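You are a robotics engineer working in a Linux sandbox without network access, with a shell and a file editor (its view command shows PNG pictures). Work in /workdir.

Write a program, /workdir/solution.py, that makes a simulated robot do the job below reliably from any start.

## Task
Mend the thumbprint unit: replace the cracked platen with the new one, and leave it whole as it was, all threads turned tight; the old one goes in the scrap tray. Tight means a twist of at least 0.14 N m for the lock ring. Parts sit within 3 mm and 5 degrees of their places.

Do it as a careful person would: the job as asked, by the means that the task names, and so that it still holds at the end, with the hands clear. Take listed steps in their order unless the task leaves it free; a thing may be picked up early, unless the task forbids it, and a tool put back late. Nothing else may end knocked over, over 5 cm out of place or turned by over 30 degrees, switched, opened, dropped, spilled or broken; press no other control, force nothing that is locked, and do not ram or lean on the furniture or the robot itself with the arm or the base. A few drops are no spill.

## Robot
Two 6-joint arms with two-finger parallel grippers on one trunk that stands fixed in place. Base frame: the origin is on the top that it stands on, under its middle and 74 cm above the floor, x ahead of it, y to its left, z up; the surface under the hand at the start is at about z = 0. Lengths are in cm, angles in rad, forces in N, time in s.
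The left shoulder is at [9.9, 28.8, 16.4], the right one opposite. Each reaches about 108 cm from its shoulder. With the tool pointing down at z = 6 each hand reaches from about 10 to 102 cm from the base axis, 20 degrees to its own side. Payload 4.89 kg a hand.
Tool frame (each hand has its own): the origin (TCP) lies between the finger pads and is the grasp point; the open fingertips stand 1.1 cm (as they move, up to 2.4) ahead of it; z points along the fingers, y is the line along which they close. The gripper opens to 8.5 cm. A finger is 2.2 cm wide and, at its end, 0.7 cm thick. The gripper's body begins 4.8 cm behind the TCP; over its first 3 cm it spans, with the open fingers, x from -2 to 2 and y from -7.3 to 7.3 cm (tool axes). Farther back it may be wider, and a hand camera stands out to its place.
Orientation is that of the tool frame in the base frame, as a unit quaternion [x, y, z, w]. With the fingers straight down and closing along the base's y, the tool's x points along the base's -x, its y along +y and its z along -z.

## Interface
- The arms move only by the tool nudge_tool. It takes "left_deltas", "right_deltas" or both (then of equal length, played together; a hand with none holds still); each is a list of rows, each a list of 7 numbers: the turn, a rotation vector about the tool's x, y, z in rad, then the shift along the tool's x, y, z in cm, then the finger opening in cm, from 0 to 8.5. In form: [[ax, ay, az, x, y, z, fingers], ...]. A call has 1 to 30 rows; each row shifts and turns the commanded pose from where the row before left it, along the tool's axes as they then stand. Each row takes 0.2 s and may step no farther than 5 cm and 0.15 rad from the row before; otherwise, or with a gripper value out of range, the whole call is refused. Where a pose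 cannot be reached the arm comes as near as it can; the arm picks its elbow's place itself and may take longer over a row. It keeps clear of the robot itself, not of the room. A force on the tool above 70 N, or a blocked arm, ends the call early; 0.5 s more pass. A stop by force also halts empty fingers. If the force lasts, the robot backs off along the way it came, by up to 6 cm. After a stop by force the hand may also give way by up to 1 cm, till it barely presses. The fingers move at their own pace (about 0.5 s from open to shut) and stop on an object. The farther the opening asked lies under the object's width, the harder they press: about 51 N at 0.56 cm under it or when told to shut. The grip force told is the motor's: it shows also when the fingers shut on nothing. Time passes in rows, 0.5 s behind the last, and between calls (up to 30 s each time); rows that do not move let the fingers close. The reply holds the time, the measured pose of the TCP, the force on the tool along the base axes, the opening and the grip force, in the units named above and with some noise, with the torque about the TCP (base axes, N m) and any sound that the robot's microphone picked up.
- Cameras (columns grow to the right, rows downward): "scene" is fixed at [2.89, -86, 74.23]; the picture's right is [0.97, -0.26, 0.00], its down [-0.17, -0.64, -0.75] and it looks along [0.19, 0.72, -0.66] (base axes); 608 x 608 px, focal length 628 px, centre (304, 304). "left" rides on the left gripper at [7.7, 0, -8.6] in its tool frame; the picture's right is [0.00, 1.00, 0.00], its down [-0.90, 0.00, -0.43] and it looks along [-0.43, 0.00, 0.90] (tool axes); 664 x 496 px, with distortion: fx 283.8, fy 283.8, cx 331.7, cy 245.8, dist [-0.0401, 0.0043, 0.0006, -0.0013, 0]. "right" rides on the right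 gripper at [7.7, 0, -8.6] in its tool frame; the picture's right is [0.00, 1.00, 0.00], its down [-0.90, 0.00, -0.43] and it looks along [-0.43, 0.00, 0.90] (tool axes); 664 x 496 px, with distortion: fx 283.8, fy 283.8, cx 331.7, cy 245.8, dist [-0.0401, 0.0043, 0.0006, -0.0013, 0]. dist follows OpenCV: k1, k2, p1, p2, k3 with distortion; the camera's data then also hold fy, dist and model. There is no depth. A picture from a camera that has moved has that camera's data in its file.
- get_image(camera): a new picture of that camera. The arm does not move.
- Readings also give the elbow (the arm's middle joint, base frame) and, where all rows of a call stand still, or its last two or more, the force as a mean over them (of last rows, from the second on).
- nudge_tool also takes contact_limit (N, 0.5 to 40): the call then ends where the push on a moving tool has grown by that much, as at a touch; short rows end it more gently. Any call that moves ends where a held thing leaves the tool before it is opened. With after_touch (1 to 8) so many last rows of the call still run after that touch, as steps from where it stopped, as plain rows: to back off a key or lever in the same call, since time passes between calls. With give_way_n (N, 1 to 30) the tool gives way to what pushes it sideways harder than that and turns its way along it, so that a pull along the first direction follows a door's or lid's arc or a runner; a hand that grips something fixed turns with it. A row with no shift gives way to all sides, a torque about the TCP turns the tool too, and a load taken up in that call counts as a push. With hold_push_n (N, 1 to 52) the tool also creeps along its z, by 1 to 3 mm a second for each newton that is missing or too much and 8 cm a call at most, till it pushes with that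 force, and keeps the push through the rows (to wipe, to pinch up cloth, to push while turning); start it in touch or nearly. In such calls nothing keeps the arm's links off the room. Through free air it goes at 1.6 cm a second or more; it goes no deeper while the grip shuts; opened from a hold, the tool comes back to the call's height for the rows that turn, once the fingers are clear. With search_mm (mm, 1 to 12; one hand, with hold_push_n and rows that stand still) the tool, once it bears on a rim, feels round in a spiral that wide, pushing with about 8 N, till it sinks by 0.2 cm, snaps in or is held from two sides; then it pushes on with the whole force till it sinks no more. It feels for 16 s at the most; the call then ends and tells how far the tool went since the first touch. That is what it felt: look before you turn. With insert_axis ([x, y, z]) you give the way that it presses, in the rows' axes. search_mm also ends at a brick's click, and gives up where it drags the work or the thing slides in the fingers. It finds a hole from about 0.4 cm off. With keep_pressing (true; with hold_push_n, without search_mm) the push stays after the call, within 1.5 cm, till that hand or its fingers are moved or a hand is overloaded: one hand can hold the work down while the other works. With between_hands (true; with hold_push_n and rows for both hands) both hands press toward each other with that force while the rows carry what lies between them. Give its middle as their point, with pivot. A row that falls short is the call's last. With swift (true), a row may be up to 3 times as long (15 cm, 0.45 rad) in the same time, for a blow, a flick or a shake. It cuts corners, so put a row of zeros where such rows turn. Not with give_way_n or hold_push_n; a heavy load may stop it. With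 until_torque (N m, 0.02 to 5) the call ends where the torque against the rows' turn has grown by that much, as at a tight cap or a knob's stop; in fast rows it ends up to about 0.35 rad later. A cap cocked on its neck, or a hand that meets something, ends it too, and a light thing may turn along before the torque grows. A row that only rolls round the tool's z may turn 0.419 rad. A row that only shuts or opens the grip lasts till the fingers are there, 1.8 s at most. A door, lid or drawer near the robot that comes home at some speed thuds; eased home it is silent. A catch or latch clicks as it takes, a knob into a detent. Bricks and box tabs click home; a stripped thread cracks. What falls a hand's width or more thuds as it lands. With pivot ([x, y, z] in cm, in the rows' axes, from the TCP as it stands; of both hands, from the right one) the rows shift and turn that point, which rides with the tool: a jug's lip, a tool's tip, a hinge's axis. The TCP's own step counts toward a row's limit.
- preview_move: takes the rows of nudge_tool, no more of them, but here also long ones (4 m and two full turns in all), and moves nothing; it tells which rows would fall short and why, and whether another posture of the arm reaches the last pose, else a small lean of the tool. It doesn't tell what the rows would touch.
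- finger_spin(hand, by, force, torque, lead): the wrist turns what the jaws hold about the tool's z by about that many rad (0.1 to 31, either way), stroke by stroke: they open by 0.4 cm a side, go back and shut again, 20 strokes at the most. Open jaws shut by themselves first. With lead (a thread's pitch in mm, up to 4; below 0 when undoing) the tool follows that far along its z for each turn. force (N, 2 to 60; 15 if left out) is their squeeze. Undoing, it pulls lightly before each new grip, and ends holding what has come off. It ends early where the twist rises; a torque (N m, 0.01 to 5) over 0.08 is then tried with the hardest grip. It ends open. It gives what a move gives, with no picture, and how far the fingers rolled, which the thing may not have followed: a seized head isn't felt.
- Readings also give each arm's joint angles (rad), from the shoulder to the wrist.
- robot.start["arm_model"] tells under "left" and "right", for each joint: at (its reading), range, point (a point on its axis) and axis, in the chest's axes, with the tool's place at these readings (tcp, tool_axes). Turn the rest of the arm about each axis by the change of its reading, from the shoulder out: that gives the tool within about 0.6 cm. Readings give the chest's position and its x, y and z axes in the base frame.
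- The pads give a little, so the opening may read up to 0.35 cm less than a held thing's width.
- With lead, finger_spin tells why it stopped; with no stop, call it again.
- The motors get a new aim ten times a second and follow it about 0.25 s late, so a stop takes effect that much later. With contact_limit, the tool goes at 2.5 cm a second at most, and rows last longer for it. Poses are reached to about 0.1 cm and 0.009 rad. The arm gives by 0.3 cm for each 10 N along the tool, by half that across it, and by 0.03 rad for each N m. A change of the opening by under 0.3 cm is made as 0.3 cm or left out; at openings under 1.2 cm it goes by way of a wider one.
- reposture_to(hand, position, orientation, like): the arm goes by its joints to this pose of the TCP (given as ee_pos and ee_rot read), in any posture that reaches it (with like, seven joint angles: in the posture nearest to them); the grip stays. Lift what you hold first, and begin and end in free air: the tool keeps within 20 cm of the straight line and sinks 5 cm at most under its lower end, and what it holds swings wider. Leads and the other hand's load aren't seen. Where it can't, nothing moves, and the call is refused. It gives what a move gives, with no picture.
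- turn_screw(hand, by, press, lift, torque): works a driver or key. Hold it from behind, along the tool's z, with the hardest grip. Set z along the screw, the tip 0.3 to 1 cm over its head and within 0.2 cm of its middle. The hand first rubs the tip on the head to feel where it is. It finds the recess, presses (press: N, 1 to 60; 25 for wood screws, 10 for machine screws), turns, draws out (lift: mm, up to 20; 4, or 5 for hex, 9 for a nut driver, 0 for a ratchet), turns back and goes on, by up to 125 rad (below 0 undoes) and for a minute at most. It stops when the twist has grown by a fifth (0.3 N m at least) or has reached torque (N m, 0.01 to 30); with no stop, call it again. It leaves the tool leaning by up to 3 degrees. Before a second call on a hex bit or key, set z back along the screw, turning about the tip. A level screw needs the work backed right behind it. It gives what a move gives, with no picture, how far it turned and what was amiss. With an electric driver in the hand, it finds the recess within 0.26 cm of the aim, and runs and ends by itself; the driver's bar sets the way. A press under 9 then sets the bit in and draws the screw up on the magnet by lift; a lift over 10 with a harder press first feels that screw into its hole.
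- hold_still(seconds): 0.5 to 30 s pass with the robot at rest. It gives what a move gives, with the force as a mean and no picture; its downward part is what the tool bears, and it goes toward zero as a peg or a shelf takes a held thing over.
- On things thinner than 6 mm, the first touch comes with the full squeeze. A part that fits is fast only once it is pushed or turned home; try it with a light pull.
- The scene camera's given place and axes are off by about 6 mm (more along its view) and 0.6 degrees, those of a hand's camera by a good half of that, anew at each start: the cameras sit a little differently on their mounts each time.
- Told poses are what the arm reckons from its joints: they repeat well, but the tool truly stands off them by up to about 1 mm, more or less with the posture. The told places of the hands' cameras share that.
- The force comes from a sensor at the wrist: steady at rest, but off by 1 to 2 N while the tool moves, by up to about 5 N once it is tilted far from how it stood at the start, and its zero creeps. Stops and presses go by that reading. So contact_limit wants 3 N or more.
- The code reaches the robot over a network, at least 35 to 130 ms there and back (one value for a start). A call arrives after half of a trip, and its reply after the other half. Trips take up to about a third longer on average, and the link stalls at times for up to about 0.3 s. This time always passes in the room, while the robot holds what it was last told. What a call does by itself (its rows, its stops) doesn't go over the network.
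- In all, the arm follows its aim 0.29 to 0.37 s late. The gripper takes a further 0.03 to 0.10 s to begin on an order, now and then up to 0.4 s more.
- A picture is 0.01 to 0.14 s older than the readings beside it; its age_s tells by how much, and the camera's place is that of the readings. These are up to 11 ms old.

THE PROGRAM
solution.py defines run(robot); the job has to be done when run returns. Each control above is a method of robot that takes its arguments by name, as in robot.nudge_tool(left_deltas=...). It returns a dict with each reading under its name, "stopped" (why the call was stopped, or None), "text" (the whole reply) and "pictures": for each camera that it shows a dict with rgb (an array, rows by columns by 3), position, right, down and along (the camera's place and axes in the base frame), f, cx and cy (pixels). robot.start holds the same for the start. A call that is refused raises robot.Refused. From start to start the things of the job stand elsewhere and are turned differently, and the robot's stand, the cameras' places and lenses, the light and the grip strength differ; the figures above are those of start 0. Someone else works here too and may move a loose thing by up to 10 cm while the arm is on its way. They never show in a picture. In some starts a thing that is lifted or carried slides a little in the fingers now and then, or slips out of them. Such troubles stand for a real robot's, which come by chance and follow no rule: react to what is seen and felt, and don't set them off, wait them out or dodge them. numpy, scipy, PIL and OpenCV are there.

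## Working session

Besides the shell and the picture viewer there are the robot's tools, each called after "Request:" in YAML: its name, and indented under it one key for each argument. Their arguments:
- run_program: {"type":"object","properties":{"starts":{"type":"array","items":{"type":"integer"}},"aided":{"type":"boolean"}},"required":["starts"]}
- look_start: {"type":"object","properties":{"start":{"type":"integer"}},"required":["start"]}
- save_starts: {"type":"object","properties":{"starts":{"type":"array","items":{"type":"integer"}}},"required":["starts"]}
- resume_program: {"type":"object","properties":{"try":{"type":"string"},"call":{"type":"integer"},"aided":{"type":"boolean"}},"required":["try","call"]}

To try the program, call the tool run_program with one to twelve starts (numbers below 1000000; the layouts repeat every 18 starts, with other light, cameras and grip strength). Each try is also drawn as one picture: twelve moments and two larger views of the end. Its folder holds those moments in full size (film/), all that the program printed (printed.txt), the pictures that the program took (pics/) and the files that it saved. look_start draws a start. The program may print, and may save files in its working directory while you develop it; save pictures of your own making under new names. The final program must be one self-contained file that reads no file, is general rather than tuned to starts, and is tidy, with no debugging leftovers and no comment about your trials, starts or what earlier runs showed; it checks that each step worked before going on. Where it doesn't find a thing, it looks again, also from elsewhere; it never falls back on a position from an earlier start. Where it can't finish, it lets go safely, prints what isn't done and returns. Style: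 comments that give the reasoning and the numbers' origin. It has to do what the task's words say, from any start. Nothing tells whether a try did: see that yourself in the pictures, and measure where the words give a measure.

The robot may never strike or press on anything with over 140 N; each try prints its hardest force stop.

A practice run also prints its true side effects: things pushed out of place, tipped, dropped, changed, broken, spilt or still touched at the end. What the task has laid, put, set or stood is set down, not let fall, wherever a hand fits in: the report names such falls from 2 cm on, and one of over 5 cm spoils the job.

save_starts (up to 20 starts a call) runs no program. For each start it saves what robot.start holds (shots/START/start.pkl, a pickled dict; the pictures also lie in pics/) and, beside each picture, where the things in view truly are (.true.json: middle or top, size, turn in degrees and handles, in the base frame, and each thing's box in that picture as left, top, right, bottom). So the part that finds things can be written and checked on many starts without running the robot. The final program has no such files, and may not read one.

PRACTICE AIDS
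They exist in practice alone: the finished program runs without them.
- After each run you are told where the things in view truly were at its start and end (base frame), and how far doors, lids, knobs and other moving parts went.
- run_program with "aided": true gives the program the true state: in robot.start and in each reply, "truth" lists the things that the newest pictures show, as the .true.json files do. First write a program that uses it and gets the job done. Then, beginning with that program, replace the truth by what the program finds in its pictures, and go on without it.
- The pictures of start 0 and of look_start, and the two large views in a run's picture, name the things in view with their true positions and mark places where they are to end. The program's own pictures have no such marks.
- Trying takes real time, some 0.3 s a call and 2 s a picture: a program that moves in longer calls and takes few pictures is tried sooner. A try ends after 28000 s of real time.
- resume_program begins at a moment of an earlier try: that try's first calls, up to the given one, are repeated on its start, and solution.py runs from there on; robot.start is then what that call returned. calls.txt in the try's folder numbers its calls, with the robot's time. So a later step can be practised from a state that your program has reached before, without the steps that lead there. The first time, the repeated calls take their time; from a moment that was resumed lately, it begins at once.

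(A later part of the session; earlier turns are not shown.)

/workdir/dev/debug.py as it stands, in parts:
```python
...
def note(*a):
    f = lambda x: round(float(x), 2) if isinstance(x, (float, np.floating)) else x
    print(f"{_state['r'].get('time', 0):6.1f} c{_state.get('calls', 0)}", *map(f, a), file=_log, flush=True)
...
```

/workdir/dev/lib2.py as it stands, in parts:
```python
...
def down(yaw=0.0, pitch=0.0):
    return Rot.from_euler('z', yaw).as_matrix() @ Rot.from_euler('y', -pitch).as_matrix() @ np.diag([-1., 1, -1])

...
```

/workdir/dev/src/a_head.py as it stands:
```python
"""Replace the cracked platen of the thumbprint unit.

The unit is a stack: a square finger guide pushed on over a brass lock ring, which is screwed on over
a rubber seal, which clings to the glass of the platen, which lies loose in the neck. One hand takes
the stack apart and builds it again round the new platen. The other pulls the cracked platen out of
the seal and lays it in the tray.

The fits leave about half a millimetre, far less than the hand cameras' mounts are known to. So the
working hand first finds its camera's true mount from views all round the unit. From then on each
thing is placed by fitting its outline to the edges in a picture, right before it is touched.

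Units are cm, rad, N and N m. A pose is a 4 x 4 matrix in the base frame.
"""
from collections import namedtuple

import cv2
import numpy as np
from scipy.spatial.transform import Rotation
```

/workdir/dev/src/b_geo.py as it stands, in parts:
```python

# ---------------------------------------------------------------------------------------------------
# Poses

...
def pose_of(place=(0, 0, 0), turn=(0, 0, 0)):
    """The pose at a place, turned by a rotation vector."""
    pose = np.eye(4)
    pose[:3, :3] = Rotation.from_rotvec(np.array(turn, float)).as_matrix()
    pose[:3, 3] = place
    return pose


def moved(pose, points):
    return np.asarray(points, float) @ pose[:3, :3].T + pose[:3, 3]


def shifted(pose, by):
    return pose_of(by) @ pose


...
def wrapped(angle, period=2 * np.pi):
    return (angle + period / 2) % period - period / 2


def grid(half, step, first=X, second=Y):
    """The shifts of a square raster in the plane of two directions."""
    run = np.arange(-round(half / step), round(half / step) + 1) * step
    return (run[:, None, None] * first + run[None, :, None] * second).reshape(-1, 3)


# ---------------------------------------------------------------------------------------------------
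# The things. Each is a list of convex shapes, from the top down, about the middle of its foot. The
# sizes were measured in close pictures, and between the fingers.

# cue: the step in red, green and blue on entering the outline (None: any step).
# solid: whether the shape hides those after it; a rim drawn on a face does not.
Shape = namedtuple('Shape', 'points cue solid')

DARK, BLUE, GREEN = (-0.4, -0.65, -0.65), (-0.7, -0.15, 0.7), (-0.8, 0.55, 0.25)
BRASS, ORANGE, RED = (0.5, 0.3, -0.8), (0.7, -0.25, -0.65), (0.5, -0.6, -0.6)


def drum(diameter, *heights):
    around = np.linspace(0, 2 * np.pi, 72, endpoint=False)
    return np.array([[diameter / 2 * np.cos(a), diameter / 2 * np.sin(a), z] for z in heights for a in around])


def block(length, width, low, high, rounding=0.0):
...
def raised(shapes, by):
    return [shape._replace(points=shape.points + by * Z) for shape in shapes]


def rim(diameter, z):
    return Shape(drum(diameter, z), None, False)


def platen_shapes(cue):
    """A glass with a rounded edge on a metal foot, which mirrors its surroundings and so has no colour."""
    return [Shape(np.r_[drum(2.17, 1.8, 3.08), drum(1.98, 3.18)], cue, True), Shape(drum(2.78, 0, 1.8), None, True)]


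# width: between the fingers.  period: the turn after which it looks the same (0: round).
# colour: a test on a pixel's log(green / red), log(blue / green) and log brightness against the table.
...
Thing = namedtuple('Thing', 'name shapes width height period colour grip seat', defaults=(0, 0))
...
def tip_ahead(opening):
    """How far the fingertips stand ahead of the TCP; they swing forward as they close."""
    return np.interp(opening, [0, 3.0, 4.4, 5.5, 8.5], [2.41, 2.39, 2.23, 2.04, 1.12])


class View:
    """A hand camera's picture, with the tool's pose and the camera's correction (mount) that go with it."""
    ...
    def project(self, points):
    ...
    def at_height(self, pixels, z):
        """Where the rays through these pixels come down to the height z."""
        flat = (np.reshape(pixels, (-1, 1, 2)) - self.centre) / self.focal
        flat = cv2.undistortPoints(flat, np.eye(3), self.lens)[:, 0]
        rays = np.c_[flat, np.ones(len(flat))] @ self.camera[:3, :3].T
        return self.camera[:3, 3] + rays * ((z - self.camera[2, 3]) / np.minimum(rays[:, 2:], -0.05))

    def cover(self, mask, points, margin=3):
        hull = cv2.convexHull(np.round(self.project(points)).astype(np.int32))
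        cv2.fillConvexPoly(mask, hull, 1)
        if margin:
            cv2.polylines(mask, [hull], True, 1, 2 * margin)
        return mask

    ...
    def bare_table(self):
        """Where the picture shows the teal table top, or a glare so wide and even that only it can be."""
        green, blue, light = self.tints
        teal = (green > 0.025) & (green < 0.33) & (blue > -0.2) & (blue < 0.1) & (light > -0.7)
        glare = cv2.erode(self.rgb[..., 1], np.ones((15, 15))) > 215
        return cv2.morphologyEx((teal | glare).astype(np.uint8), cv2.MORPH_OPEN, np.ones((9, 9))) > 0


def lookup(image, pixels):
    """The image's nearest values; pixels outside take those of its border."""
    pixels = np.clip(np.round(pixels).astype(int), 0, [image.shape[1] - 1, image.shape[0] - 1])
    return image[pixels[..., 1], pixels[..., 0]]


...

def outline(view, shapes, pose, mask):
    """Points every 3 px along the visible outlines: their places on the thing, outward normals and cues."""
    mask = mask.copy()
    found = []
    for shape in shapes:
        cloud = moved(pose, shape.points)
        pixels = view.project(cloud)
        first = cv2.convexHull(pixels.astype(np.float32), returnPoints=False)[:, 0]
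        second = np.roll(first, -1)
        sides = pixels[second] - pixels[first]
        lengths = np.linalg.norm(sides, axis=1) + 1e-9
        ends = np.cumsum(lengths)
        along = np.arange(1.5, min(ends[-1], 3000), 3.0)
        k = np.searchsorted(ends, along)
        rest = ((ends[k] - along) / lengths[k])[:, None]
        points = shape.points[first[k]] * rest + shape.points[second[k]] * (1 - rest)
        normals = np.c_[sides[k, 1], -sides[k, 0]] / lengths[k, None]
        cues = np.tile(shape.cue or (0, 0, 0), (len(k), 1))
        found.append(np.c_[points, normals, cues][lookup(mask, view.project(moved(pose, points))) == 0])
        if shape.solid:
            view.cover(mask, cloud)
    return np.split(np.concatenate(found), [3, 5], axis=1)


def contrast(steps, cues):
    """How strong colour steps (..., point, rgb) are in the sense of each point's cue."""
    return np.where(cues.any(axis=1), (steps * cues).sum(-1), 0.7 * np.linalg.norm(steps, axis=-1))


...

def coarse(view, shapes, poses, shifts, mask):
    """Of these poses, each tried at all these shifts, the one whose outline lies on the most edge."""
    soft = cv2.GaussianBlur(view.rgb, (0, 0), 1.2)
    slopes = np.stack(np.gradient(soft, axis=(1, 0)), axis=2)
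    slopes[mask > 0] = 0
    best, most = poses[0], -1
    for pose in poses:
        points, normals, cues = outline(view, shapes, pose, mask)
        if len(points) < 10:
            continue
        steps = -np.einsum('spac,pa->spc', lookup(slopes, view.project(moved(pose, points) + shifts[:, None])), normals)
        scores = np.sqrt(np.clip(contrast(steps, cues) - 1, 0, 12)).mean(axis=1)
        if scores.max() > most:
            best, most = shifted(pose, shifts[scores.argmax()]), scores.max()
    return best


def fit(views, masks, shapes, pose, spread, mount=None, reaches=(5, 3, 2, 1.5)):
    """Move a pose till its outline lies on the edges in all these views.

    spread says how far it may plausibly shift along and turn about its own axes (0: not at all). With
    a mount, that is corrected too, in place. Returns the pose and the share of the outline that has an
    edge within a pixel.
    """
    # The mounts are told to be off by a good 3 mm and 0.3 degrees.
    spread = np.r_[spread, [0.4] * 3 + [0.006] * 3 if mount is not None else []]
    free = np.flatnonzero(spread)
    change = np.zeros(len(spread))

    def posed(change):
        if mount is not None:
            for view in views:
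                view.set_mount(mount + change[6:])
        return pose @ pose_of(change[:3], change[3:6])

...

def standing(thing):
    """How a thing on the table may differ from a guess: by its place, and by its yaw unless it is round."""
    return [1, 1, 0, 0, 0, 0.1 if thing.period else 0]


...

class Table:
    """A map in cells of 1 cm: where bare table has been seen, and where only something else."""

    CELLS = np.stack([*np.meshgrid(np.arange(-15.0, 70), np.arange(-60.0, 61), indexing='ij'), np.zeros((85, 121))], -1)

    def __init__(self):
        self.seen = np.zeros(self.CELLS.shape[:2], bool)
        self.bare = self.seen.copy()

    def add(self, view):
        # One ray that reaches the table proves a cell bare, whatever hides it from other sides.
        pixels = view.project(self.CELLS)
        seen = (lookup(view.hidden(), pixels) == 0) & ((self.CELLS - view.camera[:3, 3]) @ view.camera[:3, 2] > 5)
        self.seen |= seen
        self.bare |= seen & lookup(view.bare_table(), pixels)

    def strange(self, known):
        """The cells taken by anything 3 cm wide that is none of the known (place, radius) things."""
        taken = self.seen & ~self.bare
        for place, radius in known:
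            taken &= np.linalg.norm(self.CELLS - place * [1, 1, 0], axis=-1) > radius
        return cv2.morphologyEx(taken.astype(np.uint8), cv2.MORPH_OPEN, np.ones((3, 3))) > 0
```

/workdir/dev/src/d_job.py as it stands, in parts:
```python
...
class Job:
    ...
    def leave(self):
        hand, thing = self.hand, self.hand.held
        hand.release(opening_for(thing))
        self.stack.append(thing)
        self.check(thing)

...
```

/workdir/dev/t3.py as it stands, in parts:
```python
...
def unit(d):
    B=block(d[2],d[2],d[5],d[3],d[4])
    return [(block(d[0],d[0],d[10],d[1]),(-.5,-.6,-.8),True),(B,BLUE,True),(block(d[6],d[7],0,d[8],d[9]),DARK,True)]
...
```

```bash
cd /workdir && mkdir -p dev/old && cp -r dev/src dev/old/src_016 && python3 - <<'EOF'
s = open('dev/src/b_geo.py').read()

# ---- things
a = s.index("DARK, BLUE, GREEN ="); b = s.index("def drum(")
s = s[:a] + '''DARK, BLUE, GREEN = (-0.4, -0.65, -0.65), (-0.7, -0.15, 0.7), (-0.8, 0.55, 0.25)
BRASS, ORANGE, RED = (0.5, 0.3, -0.8), (0.7, -0.25, -0.65), (0.5, -0.6, -0.6)


''' + s[b:]
a = s.index("# width: between the fingers."); b = s.index("# ---------------------------------------------------------------------------------------------------\n# Pictures")
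s = s[:a] + '''class Thing:
    """colour: a test on a pixel's log(green / red), log(blue / green) and log brightness against the table.
    period: the turn after which it looks the same (0: round).  seat: its foot's height in the unit.
    grip: the height over its foot of the spot that the fingers aim at; their tips go 0.6 cm past it.
    """

    def __init__(self, name, shapes, colour, period=0.0, grip=0.0, seat=0.0):
        self.name, self.shapes, self.colour, self.period, self.grip, self.seat = name, shapes, colour, period, grip, seat
        self.points = np.concatenate([shape.points for shape in shapes])
        self.width, _, self.height = np.ptp(self.points, axis=0)
        self.middle = self.height / 2 * Z
        self.radius = np.linalg.norm(self.points[:, :2], axis=1).max()
        self.opening = self.width + 1.7
        self.tops = np.concatenate([grid(0.5, 0.125) * np.ptp(shape.points, axis=0) + shape.points[:, 2].max() * Z
                                    for shape in shapes if shape.solid])


UNIT = Thing('unit', [Shape(block(8.04, 8.04, 1.33, 5.04, 0.46), BLUE, True), Shape(block(13, 12, 0, 1.47, 0.3), DARK, True)],
             lambda green, blue, light: (green + blue > 0.33) & (blue > 0.14), np.pi)
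TRAY = Thing('scrap tray', [Shape(block(13, 10, 0, 2.8, 0.3), RED, True)],
             lambda green, blue, light: (green < -0.5) & (blue > -0.45), np.pi)
GUIDE = Thing('finger guide', [rim(2.73, 3.85), Shape(block(5.5, 5.5, 0, 3.85), DARK, True), rim(4.7, 0)],
              lambda green, blue, light: (light < -0.3) & (abs(green + 0.1) < 0.22) & (abs(blue) < 0.3),
              np.pi / 2, grip=1.6, seat=5.0)
RING = Thing('lock ring', [rim(2.35, 2.85), Shape(drum(4.38, 0, 2.85), BRASS, True), rim(3.55, 0)],
             lambda green, blue, light: (green > -0.6) & (blue < -0.45), grip=1.35, seat=5.6)
# The fingertips stop just above the seal's foot, so that it can be set on the table.
SEAL = Thing('seal', [rim(2.29, 0.8), Shape(drum(3.4, 0, 0.8), ORANGE, True)],
             lambda green, blue, light: (green < -0.5) & (blue < -0.4), grip=0.72, seat=7.3)
# A platen is held by its metal foot, with the fingertips just above the 0.8 cm that sink into the neck.
NEW = Thing('new platen', platen_shapes(GREEN), lambda green, blue, light: (green > 0.33) & (blue < -0.13), grip=1.6, seat=5.5)
OLD = Thing('cracked platen', platen_shapes(BRASS),
            lambda green, blue, light: (abs(green + 0.1) < 0.17) & (abs(blue + 0.45) < 0.25), grip=1.6, seat=5.5)
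# The seal clings to the glass, so it brings the cracked platen along.
PAIR = Thing('seal with the cracked platen', [*platen_shapes(None, 2.6), *raised(SEAL.shapes[1:], 1.8)],
             SEAL.colour, grip=2.3, seat=5.5)
WHOLE = Thing('unit', raised(GUIDE.shapes[1:2], GUIDE.seat) + UNIT.shapes, UNIT.colour, np.pi)


''' + s[b:]
s = s.replace("def platen_shapes(cue):", "def platen_shapes(cue, bare=1.8):").replace("drum(2.17, 1.8, 3.08)", "drum(2.17, bare, 3.08)")
s = s.replace("Each is a list of convex shapes, from the top down, about the middle of its foot. The\n# sizes", "Each is a list of convex shapes, stacked about the middle of its foot. The\n# sizes")
s = s.replace("# solid: whether the shape hides those after it;", "# solid: whether the shape hides those behind it;")

# ---- outline and what follows
a = s.index("def outline("); b = s.index("        cloud = moved(pose, shape.points)")
s = s[:a] + '''def nearest_first(view, shapes, pose):
    eye = (view.camera[:3, 3] - pose[:3, 3]) @ pose[:3, 2]
    return sorted(shapes, key=lambda shape: (round(max(shape.points[:, 2].min() - eye, eye - shape.points[:, 2].max(), 0), 3),
                                             shape.solid))


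def outline(view, shapes, pose, mask):
    """Points every 3 px along the visible outlines: their places on the thing, outward normals and cues."""
    mask = mask.copy()
    found = []
    for shape in nearest_first(view, shapes, pose):
''' + s[b:]
a = s.index("def coarse("); b = s.index("    # The mounts are told to be off")
s = s[:a] + '''def coarse(views, masks, shapes, poses, shifts):
    """Each of these poses at the shift where its outline lies on the most edge; the best come first."""
    scores = np.zeros((len(poses), len(shifts)))
    for view, mask in zip(views, masks):
        slopes = np.stack(np.gradient(cv2.GaussianBlur(view.rgb, (0, 0), 1.2), axis=(1, 0)), axis=2)
        slopes[mask > 0] = 0
        for pose, score in zip(poses, scores):
            found = outline(view, shapes, pose, mask)
            points, normals, cues = (part[::len(part) * len(views) // 250 + 1] for part in found)
            if len(points) >= 10:
                steps = np.einsum('spac,pa->spc', lookup(slopes, view.project(moved(pose, points) + shifts[:, None])), -normals)
                score += np.sqrt(np.clip(contrast(steps, cues) - 1, 0, 12)).mean(axis=1)
    return [shifted(poses[k], shifts[scores[k].argmax()]) for k in np.argsort(-scores.max(axis=1))]


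def fit(views, masks, shapes, pose, spread=(1, 1, 0, 0, 0, 0.1), about=None, mount=None, reaches=(5, 3, 2, 1.5)):
    """Move a pose till its outline lies on the edges in all these views.

    spread says how far it may plausibly shift along and turn about the axes of the frame about (0: not
    at all); left out, they let it slide on the table. With a mount, that is corrected too, in place.
    Returns the pose and the share of the outline that has an edge within a pixel.
    """
    about = pose_of(pose[:3, 3]) if about is None else about
    within = np.linalg.inv(about) @ pose
''' + s[b:]
s = s.replace("return pose @ pose_of(change[:3], change[3:6])", "return about @ pose_of(change[:3], change[3:6]) @ within")
a = s.index("def standing(thing):"); b = s.index("class Table:")
s = s[:a] + '''def patches(view, thing, mask):
    """The middles and the sizes (px) of the picture's patches of a thing's colour."""
    found = cv2.morphologyEx((thing.colour(*view.tints) & (mask == 0)).astype(np.uint8), cv2.MORPH_OPEN, np.ones((2, 2)))
    _, _, stats, centres = cv2.connectedComponentsWithStats(cv2.morphologyEx(found, cv2.MORPH_CLOSE, np.ones((9, 9))))
    return zip(centres[1:], np.sqrt(stats[1:, cv2.CC_STAT_AREA]))


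def likeness(view, thing, pose, mask):
    """How well the thing's colour fills its coloured shapes and keeps out of their surroundings (0 to 1)."""
    covered, expected = np.zeros_like(mask), np.zeros(mask.shape, bool)
    for shape in nearest_first(view, thing.shapes, pose):
        before = covered.copy()
        if shape.solid:
            view.cover(covered, moved(pose, shape.points), 0)
        if shape.cue and (shape.cue != DARK or thing is GUIDE):
            expected |= covered > before
    near = view.cover(covered, moved(pose, thing.points), 10) > mask
    found = thing.colour(*view.tints)
    return (found & expected)[near].sum() / max((found | expected)[near].sum(), 30)


def merit(views, masks, thing, pose, share):
    """A fit's worth, from 0 to 2: edges alone are fooled by a neighbour's, and colour alone is too blurred."""
    return share + np.mean([likeness(view, thing, pose, mask) for view, mask in zip(views, masks)])


def sightings(view, thing, mask):
    """The poses at which this picture shows the thing standing on the table, each with its share of edge."""
    found = []
    for centre, size in patches(view, thing, mask):
        middle = view.at_height(centre, 0.6 * thing.height)[0]
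        distance = np.linalg.norm(middle - view.camera[:3, 3])
        pixel = distance / view.focal[0]
        if distance > 75 or not 0.22 * thing.width < size * pixel < 1.8 * thing.width:
            continue
        poses = [pose_of(middle * [1, 1, 0], yaw * Z) for yaw in np.arange(0, thing.period or 0.1, np.pi / 24)]
        shifts = grid(0.5 + 0.2 * thing.width, max(2.5 * pixel, 0.03 * thing.width))
        pose, share = fit([view], [mask], thing.shapes, coarse([view], [mask], thing.shapes, poses, shifts)[0])
        # The leaflet has pictures of all the parts; the real ones have table round them.
        inner, outer = (view.cover(mask.copy(), moved(pose, thing.points), margin) for margin in (8, 24))
        around = outer > inner
        if share > 0.45 and likeness(view, thing, pose, mask) > 0.25 and view.bare_table()[around].sum() > 0.2 * around.sum():
            found.append((share, pose))
    return sorted(found, key=lambda sighting: -sighting[0])


def agreed(found):
    """The best of the sightings that another view bears out, in a list that is empty if there is none.

    A picture of a thing on the leaflet seems to stand elsewhere from each viewpoint.
    """
    support = [sum(share for share, other in found if np.linalg.norm((other - pose)[:3, 3]) < 2) + 0.1 * own for own, pose in found]
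    return [found[np.argmax(support)][1]] if found and max(support) > 1.25 else []


def alike(thing, pose, to):
    """Of the poses in which a thing looks like this, the one that is turned most like another."""
    return max((pose @ pose_of(turn=spin * Z) for spin in np.arange(0, 6.28, thing.period or 0.1)),
               key=lambda pose: np.sum(pose[:3, :3] * to[:3, :3]))


def crossings(views, masks, thing):
    """The places, at whatever height, where rays to patches of a thing's colour meet; the surest first."""
    rays = [(view.camera[:3, 3], view.at_height(centre, 0)[0] - view.camera[:3, 3], size / view.focal[0])
            for view, mask in zip(views, masks) for centre, size in patches(view, thing, mask) if size > 4]
    points = []
    for (here, way, size), (there, other, other_size) in combinations(rays, 2):
        if np.linalg.norm(there - here) > 5:
            far = np.linalg.lstsq(np.c_[way, -other], there - here, rcond=None)[0]
            ends = np.array([here + far[0] * way, there + far[1] * other])
            sizes = far * [size * np.linalg.norm(way), other_size * np.linalg.norm(other)] / thing.width
            if np.linalg.norm(ends[0] - ends[1]) < 1.2 and -1 < ends[0, 2] < 12 and 0.25 < sizes.min() and sizes.max() < 1.5:
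                points.append(ends.mean(axis=0))
    points = np.reshape(points, (-1, 3))
    while len(points):
        near = np.linalg.norm(points[:, None] - points, axis=2) < 2.5
        group = near[near.sum(axis=1).argmax()]
        yield np.median(points[group], axis=0)
        points = points[~group]


def tumbled(views, masks, thing, place):
    """The pose of a part that lies anyhow, its coloured shape near a place; returns it with its merit."""
    middle = next(shape.points.mean(axis=0) for shape in thing.shapes if shape.cue)
    # The seal is the same either way up.
    tilts = (0, 0.35, 0.7, 1.15, np.pi / 2) + ((np.pi,) if thing is not SEAL else ())
    poses = [pose_of(place, heading * Z) @ pose_of(turn=tilt * Y) @ pose_of(-middle, spin * Z)
             for tilt in tilts for heading in np.linspace(0, 2 * np.pi, int(1 + 19 * np.sin(tilt)), endpoint=False)
             for spin in np.arange(0, thing.period or 0.1, 0.27)]
    shifts = (grid(1.0, 0.2)[:, None] + np.linspace(-1, 1, 9)[:, None] * Z).reshape(-1, 3)
    fits = [fit(views, masks, thing.shapes, guess, (0.5, 0.5, 0.5, 0.2, 0.2, 0.2), pose_of(moved(guess, middle)), reaches=(6, 4, 2.5, 1.5))
            for guess in coarse(views, masks, thing.shapes, poses, shifts)[:10]]
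    return max(((pose, merit(views, masks, thing, pose, share)) for pose, share in fits), key=lambda one: one[1])


''' + s[b:]
open('dev/src/b_geo.py', 'w').write(s)
s = open('dev/src/a_head.py').read()
s = s.replace("from collections import namedtuple\n", "from collections import namedtuple\nfrom itertools import combinations, islice\n")
open('dev/src/a_head.py', 'w').write(s)
EOF
cat > dev/src/c_hand.py <<'EOF'


# ---------------------------------------------------------------------------------------------------
# The hands

class Trouble(Exception):
    """A step has not worked."""


class OutOfReach(Trouble):
    """The working hand cannot get to where it is needed."""


DOWN = pose_of(turn=np.pi * Y)
STILL = np.zeros(6)
AROUND = np.arange(0, 2 * np.pi, np.pi / 8)
WRIST = 2.85          # the wrist rolls 3.05 rad either way from its middle
PITCH = -0.97, 0.62   # pitched farther, the hand's body or its camera would meet the table


def tool_at(place, heading, pitch=0.0):
    """Fingers down and the camera looking along the heading; a pitch tips the fingers that way too."""
    return pose_of(place, heading * Z) @ pose_of(turn=-pitch * Y) @ DOWN


def heading_of(tool):
    turn = Rotation.from_matrix((tool @ DOWN)[:3, :3]).as_quat()
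    return 2 * np.arctan2(turn[2], turn[3])


def turned(pose, angle, about=None):
    """A pose turned about the vertical through its own place, or through another."""
    place = pose[:3, 3] if about is None else about
    return pose_of(place, angle * Z) @ shifted(pose, -place)


def backed(tool, by):
    return tool @ pose_of(-by * Z)


def lifted(tool, height):
    """A pose raised to a height, unless it is higher already."""
    return shifted(tool, max(0, height - tool[2, 3]) * Z)


def rests(tilt):
    """The ways to set down a part that is held at a tilt: its quarter turns from upright, and the hand's pitch.

    Let go within 0.2 rad of a resting pose, it drops into that.
    """
    pitches = [(abs(turns), wrapped(turns * np.pi / 2 - tilt)) for turns in (0, 1, -1, 2)]
    return [(turns, np.clip(pitch, *PITCH)) for turns, pitch in pitches if abs(pitch - np.clip(pitch, *PITCH)) < 0.2]


def grips(thing, pose):
    """The tool's poses for taking a part, each with a cost.

    A part is fitted from a grip along its axis. Any other grip costs a stop on the table, and another
    for each quarter turn that the hand's pitch cannot take out before that stop.
    """
    level = 0 if thing.period else np.arctan2(pose[2, 1], pose[2, 0])  # the spin at which the fingers close level
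    floor = moved(pose, thing.points)[:, 2].min()
    for spin in level + np.arange(0, 6.28, thing.period or np.pi / 8):
        frame = pose @ pose_of(thing.grip * Z, spin * Z)
        tilt = np.arctan2(frame[2, 0], frame[2, 2])
        for pitch in (tilt, 0, -0.25, 0.25, -0.5, *PITCH):
            if abs(frame[2, 1]) < 0.3 and PITCH[0] <= pitch <= PITCH[1]:
                held = wrapped(tilt - pitch)
                stops = 0 if thing is OLD or abs(held) < 0.1 else 1 + rests(held)[0][0]
                tool = backed(frame @ tool_at(0 * Z, 0, -held), 1.8)
                corner = moved(tool, [[-1.1, 0, 2.4], [1.1, 0, 2.4]])[:, 2].min()
                yield 6 * stops + 2 * abs(pitch) + 10 * abs(frame[2, 1]), [shifted(tool, max(0, floor + 0.12 - corner) * Z)]


class Hand:
    def __init__(self, robot, side, readings):
        self.robot, self.side, self.readings = robot, side, readings
        self.base = np.array(robot.start['arm_model'][side]['point'][0]) * [1, 1, 0]
        self.outward = np.sign(self.base[1])
        self.mount = np.zeros(6)
        self.zero = np.zeros(6)
        self.opening = 8.5
        self.held = None     # the thing in the fingers,
        self.grasp = None    # and its pose in the tool frame
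        self.dropped = None  # a thing that has slipped out, and its pose then

    def reads(self, name):
        return np.array(self.readings[f'{self.side}_{name}'], float)

    @property
    def pose(self):
        return pose_of(self.reads('ee_pos'), Rotation.from_quat(self.reads('ee_rot')).as_rotvec())

    @property
    def load(self):
        return self.pose @ self.grasp

    @property
    def tilt(self):
        """The angle between the held part's axis and the fingers."""
        return np.arctan2(self.grasp[0, 2], -self.grasp[2, 2])

    @property
    def wrench(self):
        """Force and torque since the last tare; the third is how hard the hand bears down."""
        return np.r_[self.reads('force'), self.reads('moment')] - self.zero

    def tare(self):
        """Take the readings for no load; the sensor's zero creeps, and shifts with the tool's lean."""
        self.zero = np.r_[self.reads('force'), self.reads('moment')]

    # ----- The arm's shape. Its links' lengths are those of robot.start['arm_model'].

    def middle(self, place):
        """The heading that leaves the wrist mid-range: the arm's plane passes 13.3 cm beside the tool."""
        away = (place - self.base)[:2]
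        return np.arctan2(away[1], away[0]) + self.outward * np.arcsin(13.3 / max(13.3, np.linalg.norm(away)))

    def heading(self, tool):
        """A pose's heading, counted so that the wrist gets there without passing its stop."""
        middle = self.middle(tool[:3, 3])
        return middle + wrapped(heading_of(tool) - middle)

    def balls(self, tool, opening):
        """The arm's end as balls (x, y, z, radius): fingers, knuckles, body, flange, camera and wrist joints."""
        finger = opening / 2 + 0.4, tip_ahead(opening) - 1
        centres = moved(tool, [[0, -finger[0], finger[1]], [0, *finger], [0, -5, -5], [0, 5, -5],
                               [0, 0, -10], [0, 0, -17], [7.7, 0, -10], [0, 0, -24.2]])
        plane = self.middle(centres[-1])
        across = np.array([-np.sin(plane), np.cos(plane), 0])
        link = np.cross(tool[:3, 2], across)
        joint = centres[-1] - 10 * link / max(np.linalg.norm(link), 0.1)
        return np.c_[np.r_[centres, [joint, joint + 12.7 * self.outward * across]], [1.1, 1.1, 2.3, 2.3, 4.5, 4.5, 3.5, 5.5, 5.5, 6]]

    # ----- Moving

    def path(self, start, end, step=3.0):
        first, last = self.heading(start), self.heading(end)
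        tilts = [Rotation.from_matrix((turned(tool, -heading) @ DOWN)[:3, :3]).as_rotvec()
                 for tool, heading in ((start, first), (end, last))]
        way = end[:3, 3] - start[:3, 3]
        count = int(max(np.linalg.norm(way) / step, (abs(last - first) + np.linalg.norm(tilts[1] - tilts[0])) / 0.14)) + 1
        return [pose_of(start[:3, 3] + s * way, (first + s * (last - first)) * Z)
                @ pose_of(turn=tilts[0] + s * (tilts[1] - tilts[0])) @ DOWN for s in np.linspace(0, 1, count + 1)]

    def rows(self, poses):
        steps = [np.linalg.inv(before) @ after for before, after in zip(poses, poses[1:])]
        return [[*Rotation.from_matrix(step[:3, :3]).as_rotvec(), *step[:3, 3]] for step in steps]

    def rows_by(self, way, step):
        return self.rows(self.path(self.pose, shifted(self.pose, way), step))

    def deltas(self, rows):
        return {f'{self.side}_deltas': [[*map(float, row), float(self.opening)] for row in rows]}

    def play(self, rows, **options):
        """Run rows of six numbers; returns why they were stopped, if they were."""
        for k in range(0, len(rows), 30):
            reply = self.robot.nudge_tool(**self.deltas(rows[k:k + 30]), **options)
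            self.readings.update(reply)
            if self.held and not self.holds(self.held):
                self.dropped, self.held = (self.held, self.load), None
                raise Trouble(f'the {self.dropped[0].name} slipped out of the fingers')
            if reply['stopped']:
                return reply['stopped']
        return None

    def holds(self, thing):
        # The fingers are told to shut. A part that has slid may be left held by a narrower place.
        return self.reads('finger_gap') > 0.6 * thing.width

    def fingers(self, opening):
        self.opening = opening
        self.play([STILL])

    def release(self):
        thing, self.held = self.held, None
        self.fingers(thing.opening)

    def go(self, *targets, step=3.0):
        """Move through free air, and make sure of having arrived."""
        for target in targets:
            for _ in range(3):  # a long way, or one begun under load, ends a few millimetres off
                if self.off(target) < 0.2:
                    break
                stopped = self.play(self.rows(self.path(self.pose, target, min(step, 2.0) if self.held else step)) + [STILL])
                # Fingers that only pressed on a part are said to lose it as they leave.
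                if stopped and 'held thing' not in stopped:
                    raise Trouble(f'the {self.side} hand was stopped on its way')
            if self.off(target) > 0.5:
                raise Trouble(f'the {self.side} hand could not get to {np.round(target[:3, 3])}')

    def off(self, target):
        """How far the hand is from a pose, taken at the TCP and at two points 3 cm from it."""
        points = [0 * Z, 3 * Z, 3 * X]
        return np.linalg.norm(moved(self.pose, points) - moved(target, points), axis=1).max()

    def settle(self, target):
        """Take up the joints' play of about a millimetre, by adding what is missing till it is gone."""
        for _ in range(4):
            if self.off(target) < 0.04:
                break
            self.play(self.rows(self.path(self.pose, target, 1.0)) + [STILL])

    def feel(self, way, limit, step=0.2):
        """Shift the hand by a vector; returns whether it met a force of limit first."""
        return bool(self.play(self.rows_by(way, step), contact_limit=limit))

    def press(self, force, goal):
        """Bear straight down toward a place till the push reaches a force."""
        for _ in range(40):
            if self.wrench[2] >= force or self.pose[2, 3] <= goal[2]:
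                break
            # The joints' play shifts as they move and take load, so each step steers back to the line,
            # but leaves the hand the 0.15 cm that it gives sideways for each 10 N.
            step = 0.7 * (goal - self.pose[:3, 3] + 0.015 * self.wrench[:3])
            step[2] = -0.15 if self.wrench[2] < 15 else -0.25
            self.play(self.rows_by(step, 1.0) + [STILL])
        note('pressed', self.pose[:3, 3] - goal, self.wrench[:3])

    def ease(self):
        """Take the push off again; the arm gives 0.3 cm for each 10 N, and a little more for its play."""
        self.play(self.rows_by(0.035 * max(self.wrench[2], 0) * Z, 0.4) + [STILL])

    def roll(self, angle, step, lead=0.0, **options):
        """Turn about the fingers' axis, clockwise from above, going down by lead for each rad."""
        count = int(abs(angle) / step) + 1
        return self.play([np.r_[Z, lead * Z] * angle / count] * count + [STILL], **options)

    def reaches(self, *targets):
        """Whether the arm can go on through these poses; it knows its own body, but not the room."""
        poses = [self.pose]
        for target in targets:
            way = self.path(poses[-1], target)
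            poses += [way[k] for k in np.unique(np.linspace(0, len(way) - 1, 7).astype(int))[1:]]
        return not any('fall short' in key for key in self.robot.preview_move(**self.deltas(self.rows(poses))))

    def look(self):
        picture = self.robot.get_image(camera=self.side)['pictures'][self.side]
        return View(picture, self.reads('ee_pos'), float(self.reads('finger_gap')), self.mount)
EOF
```

```text
(no output)
```

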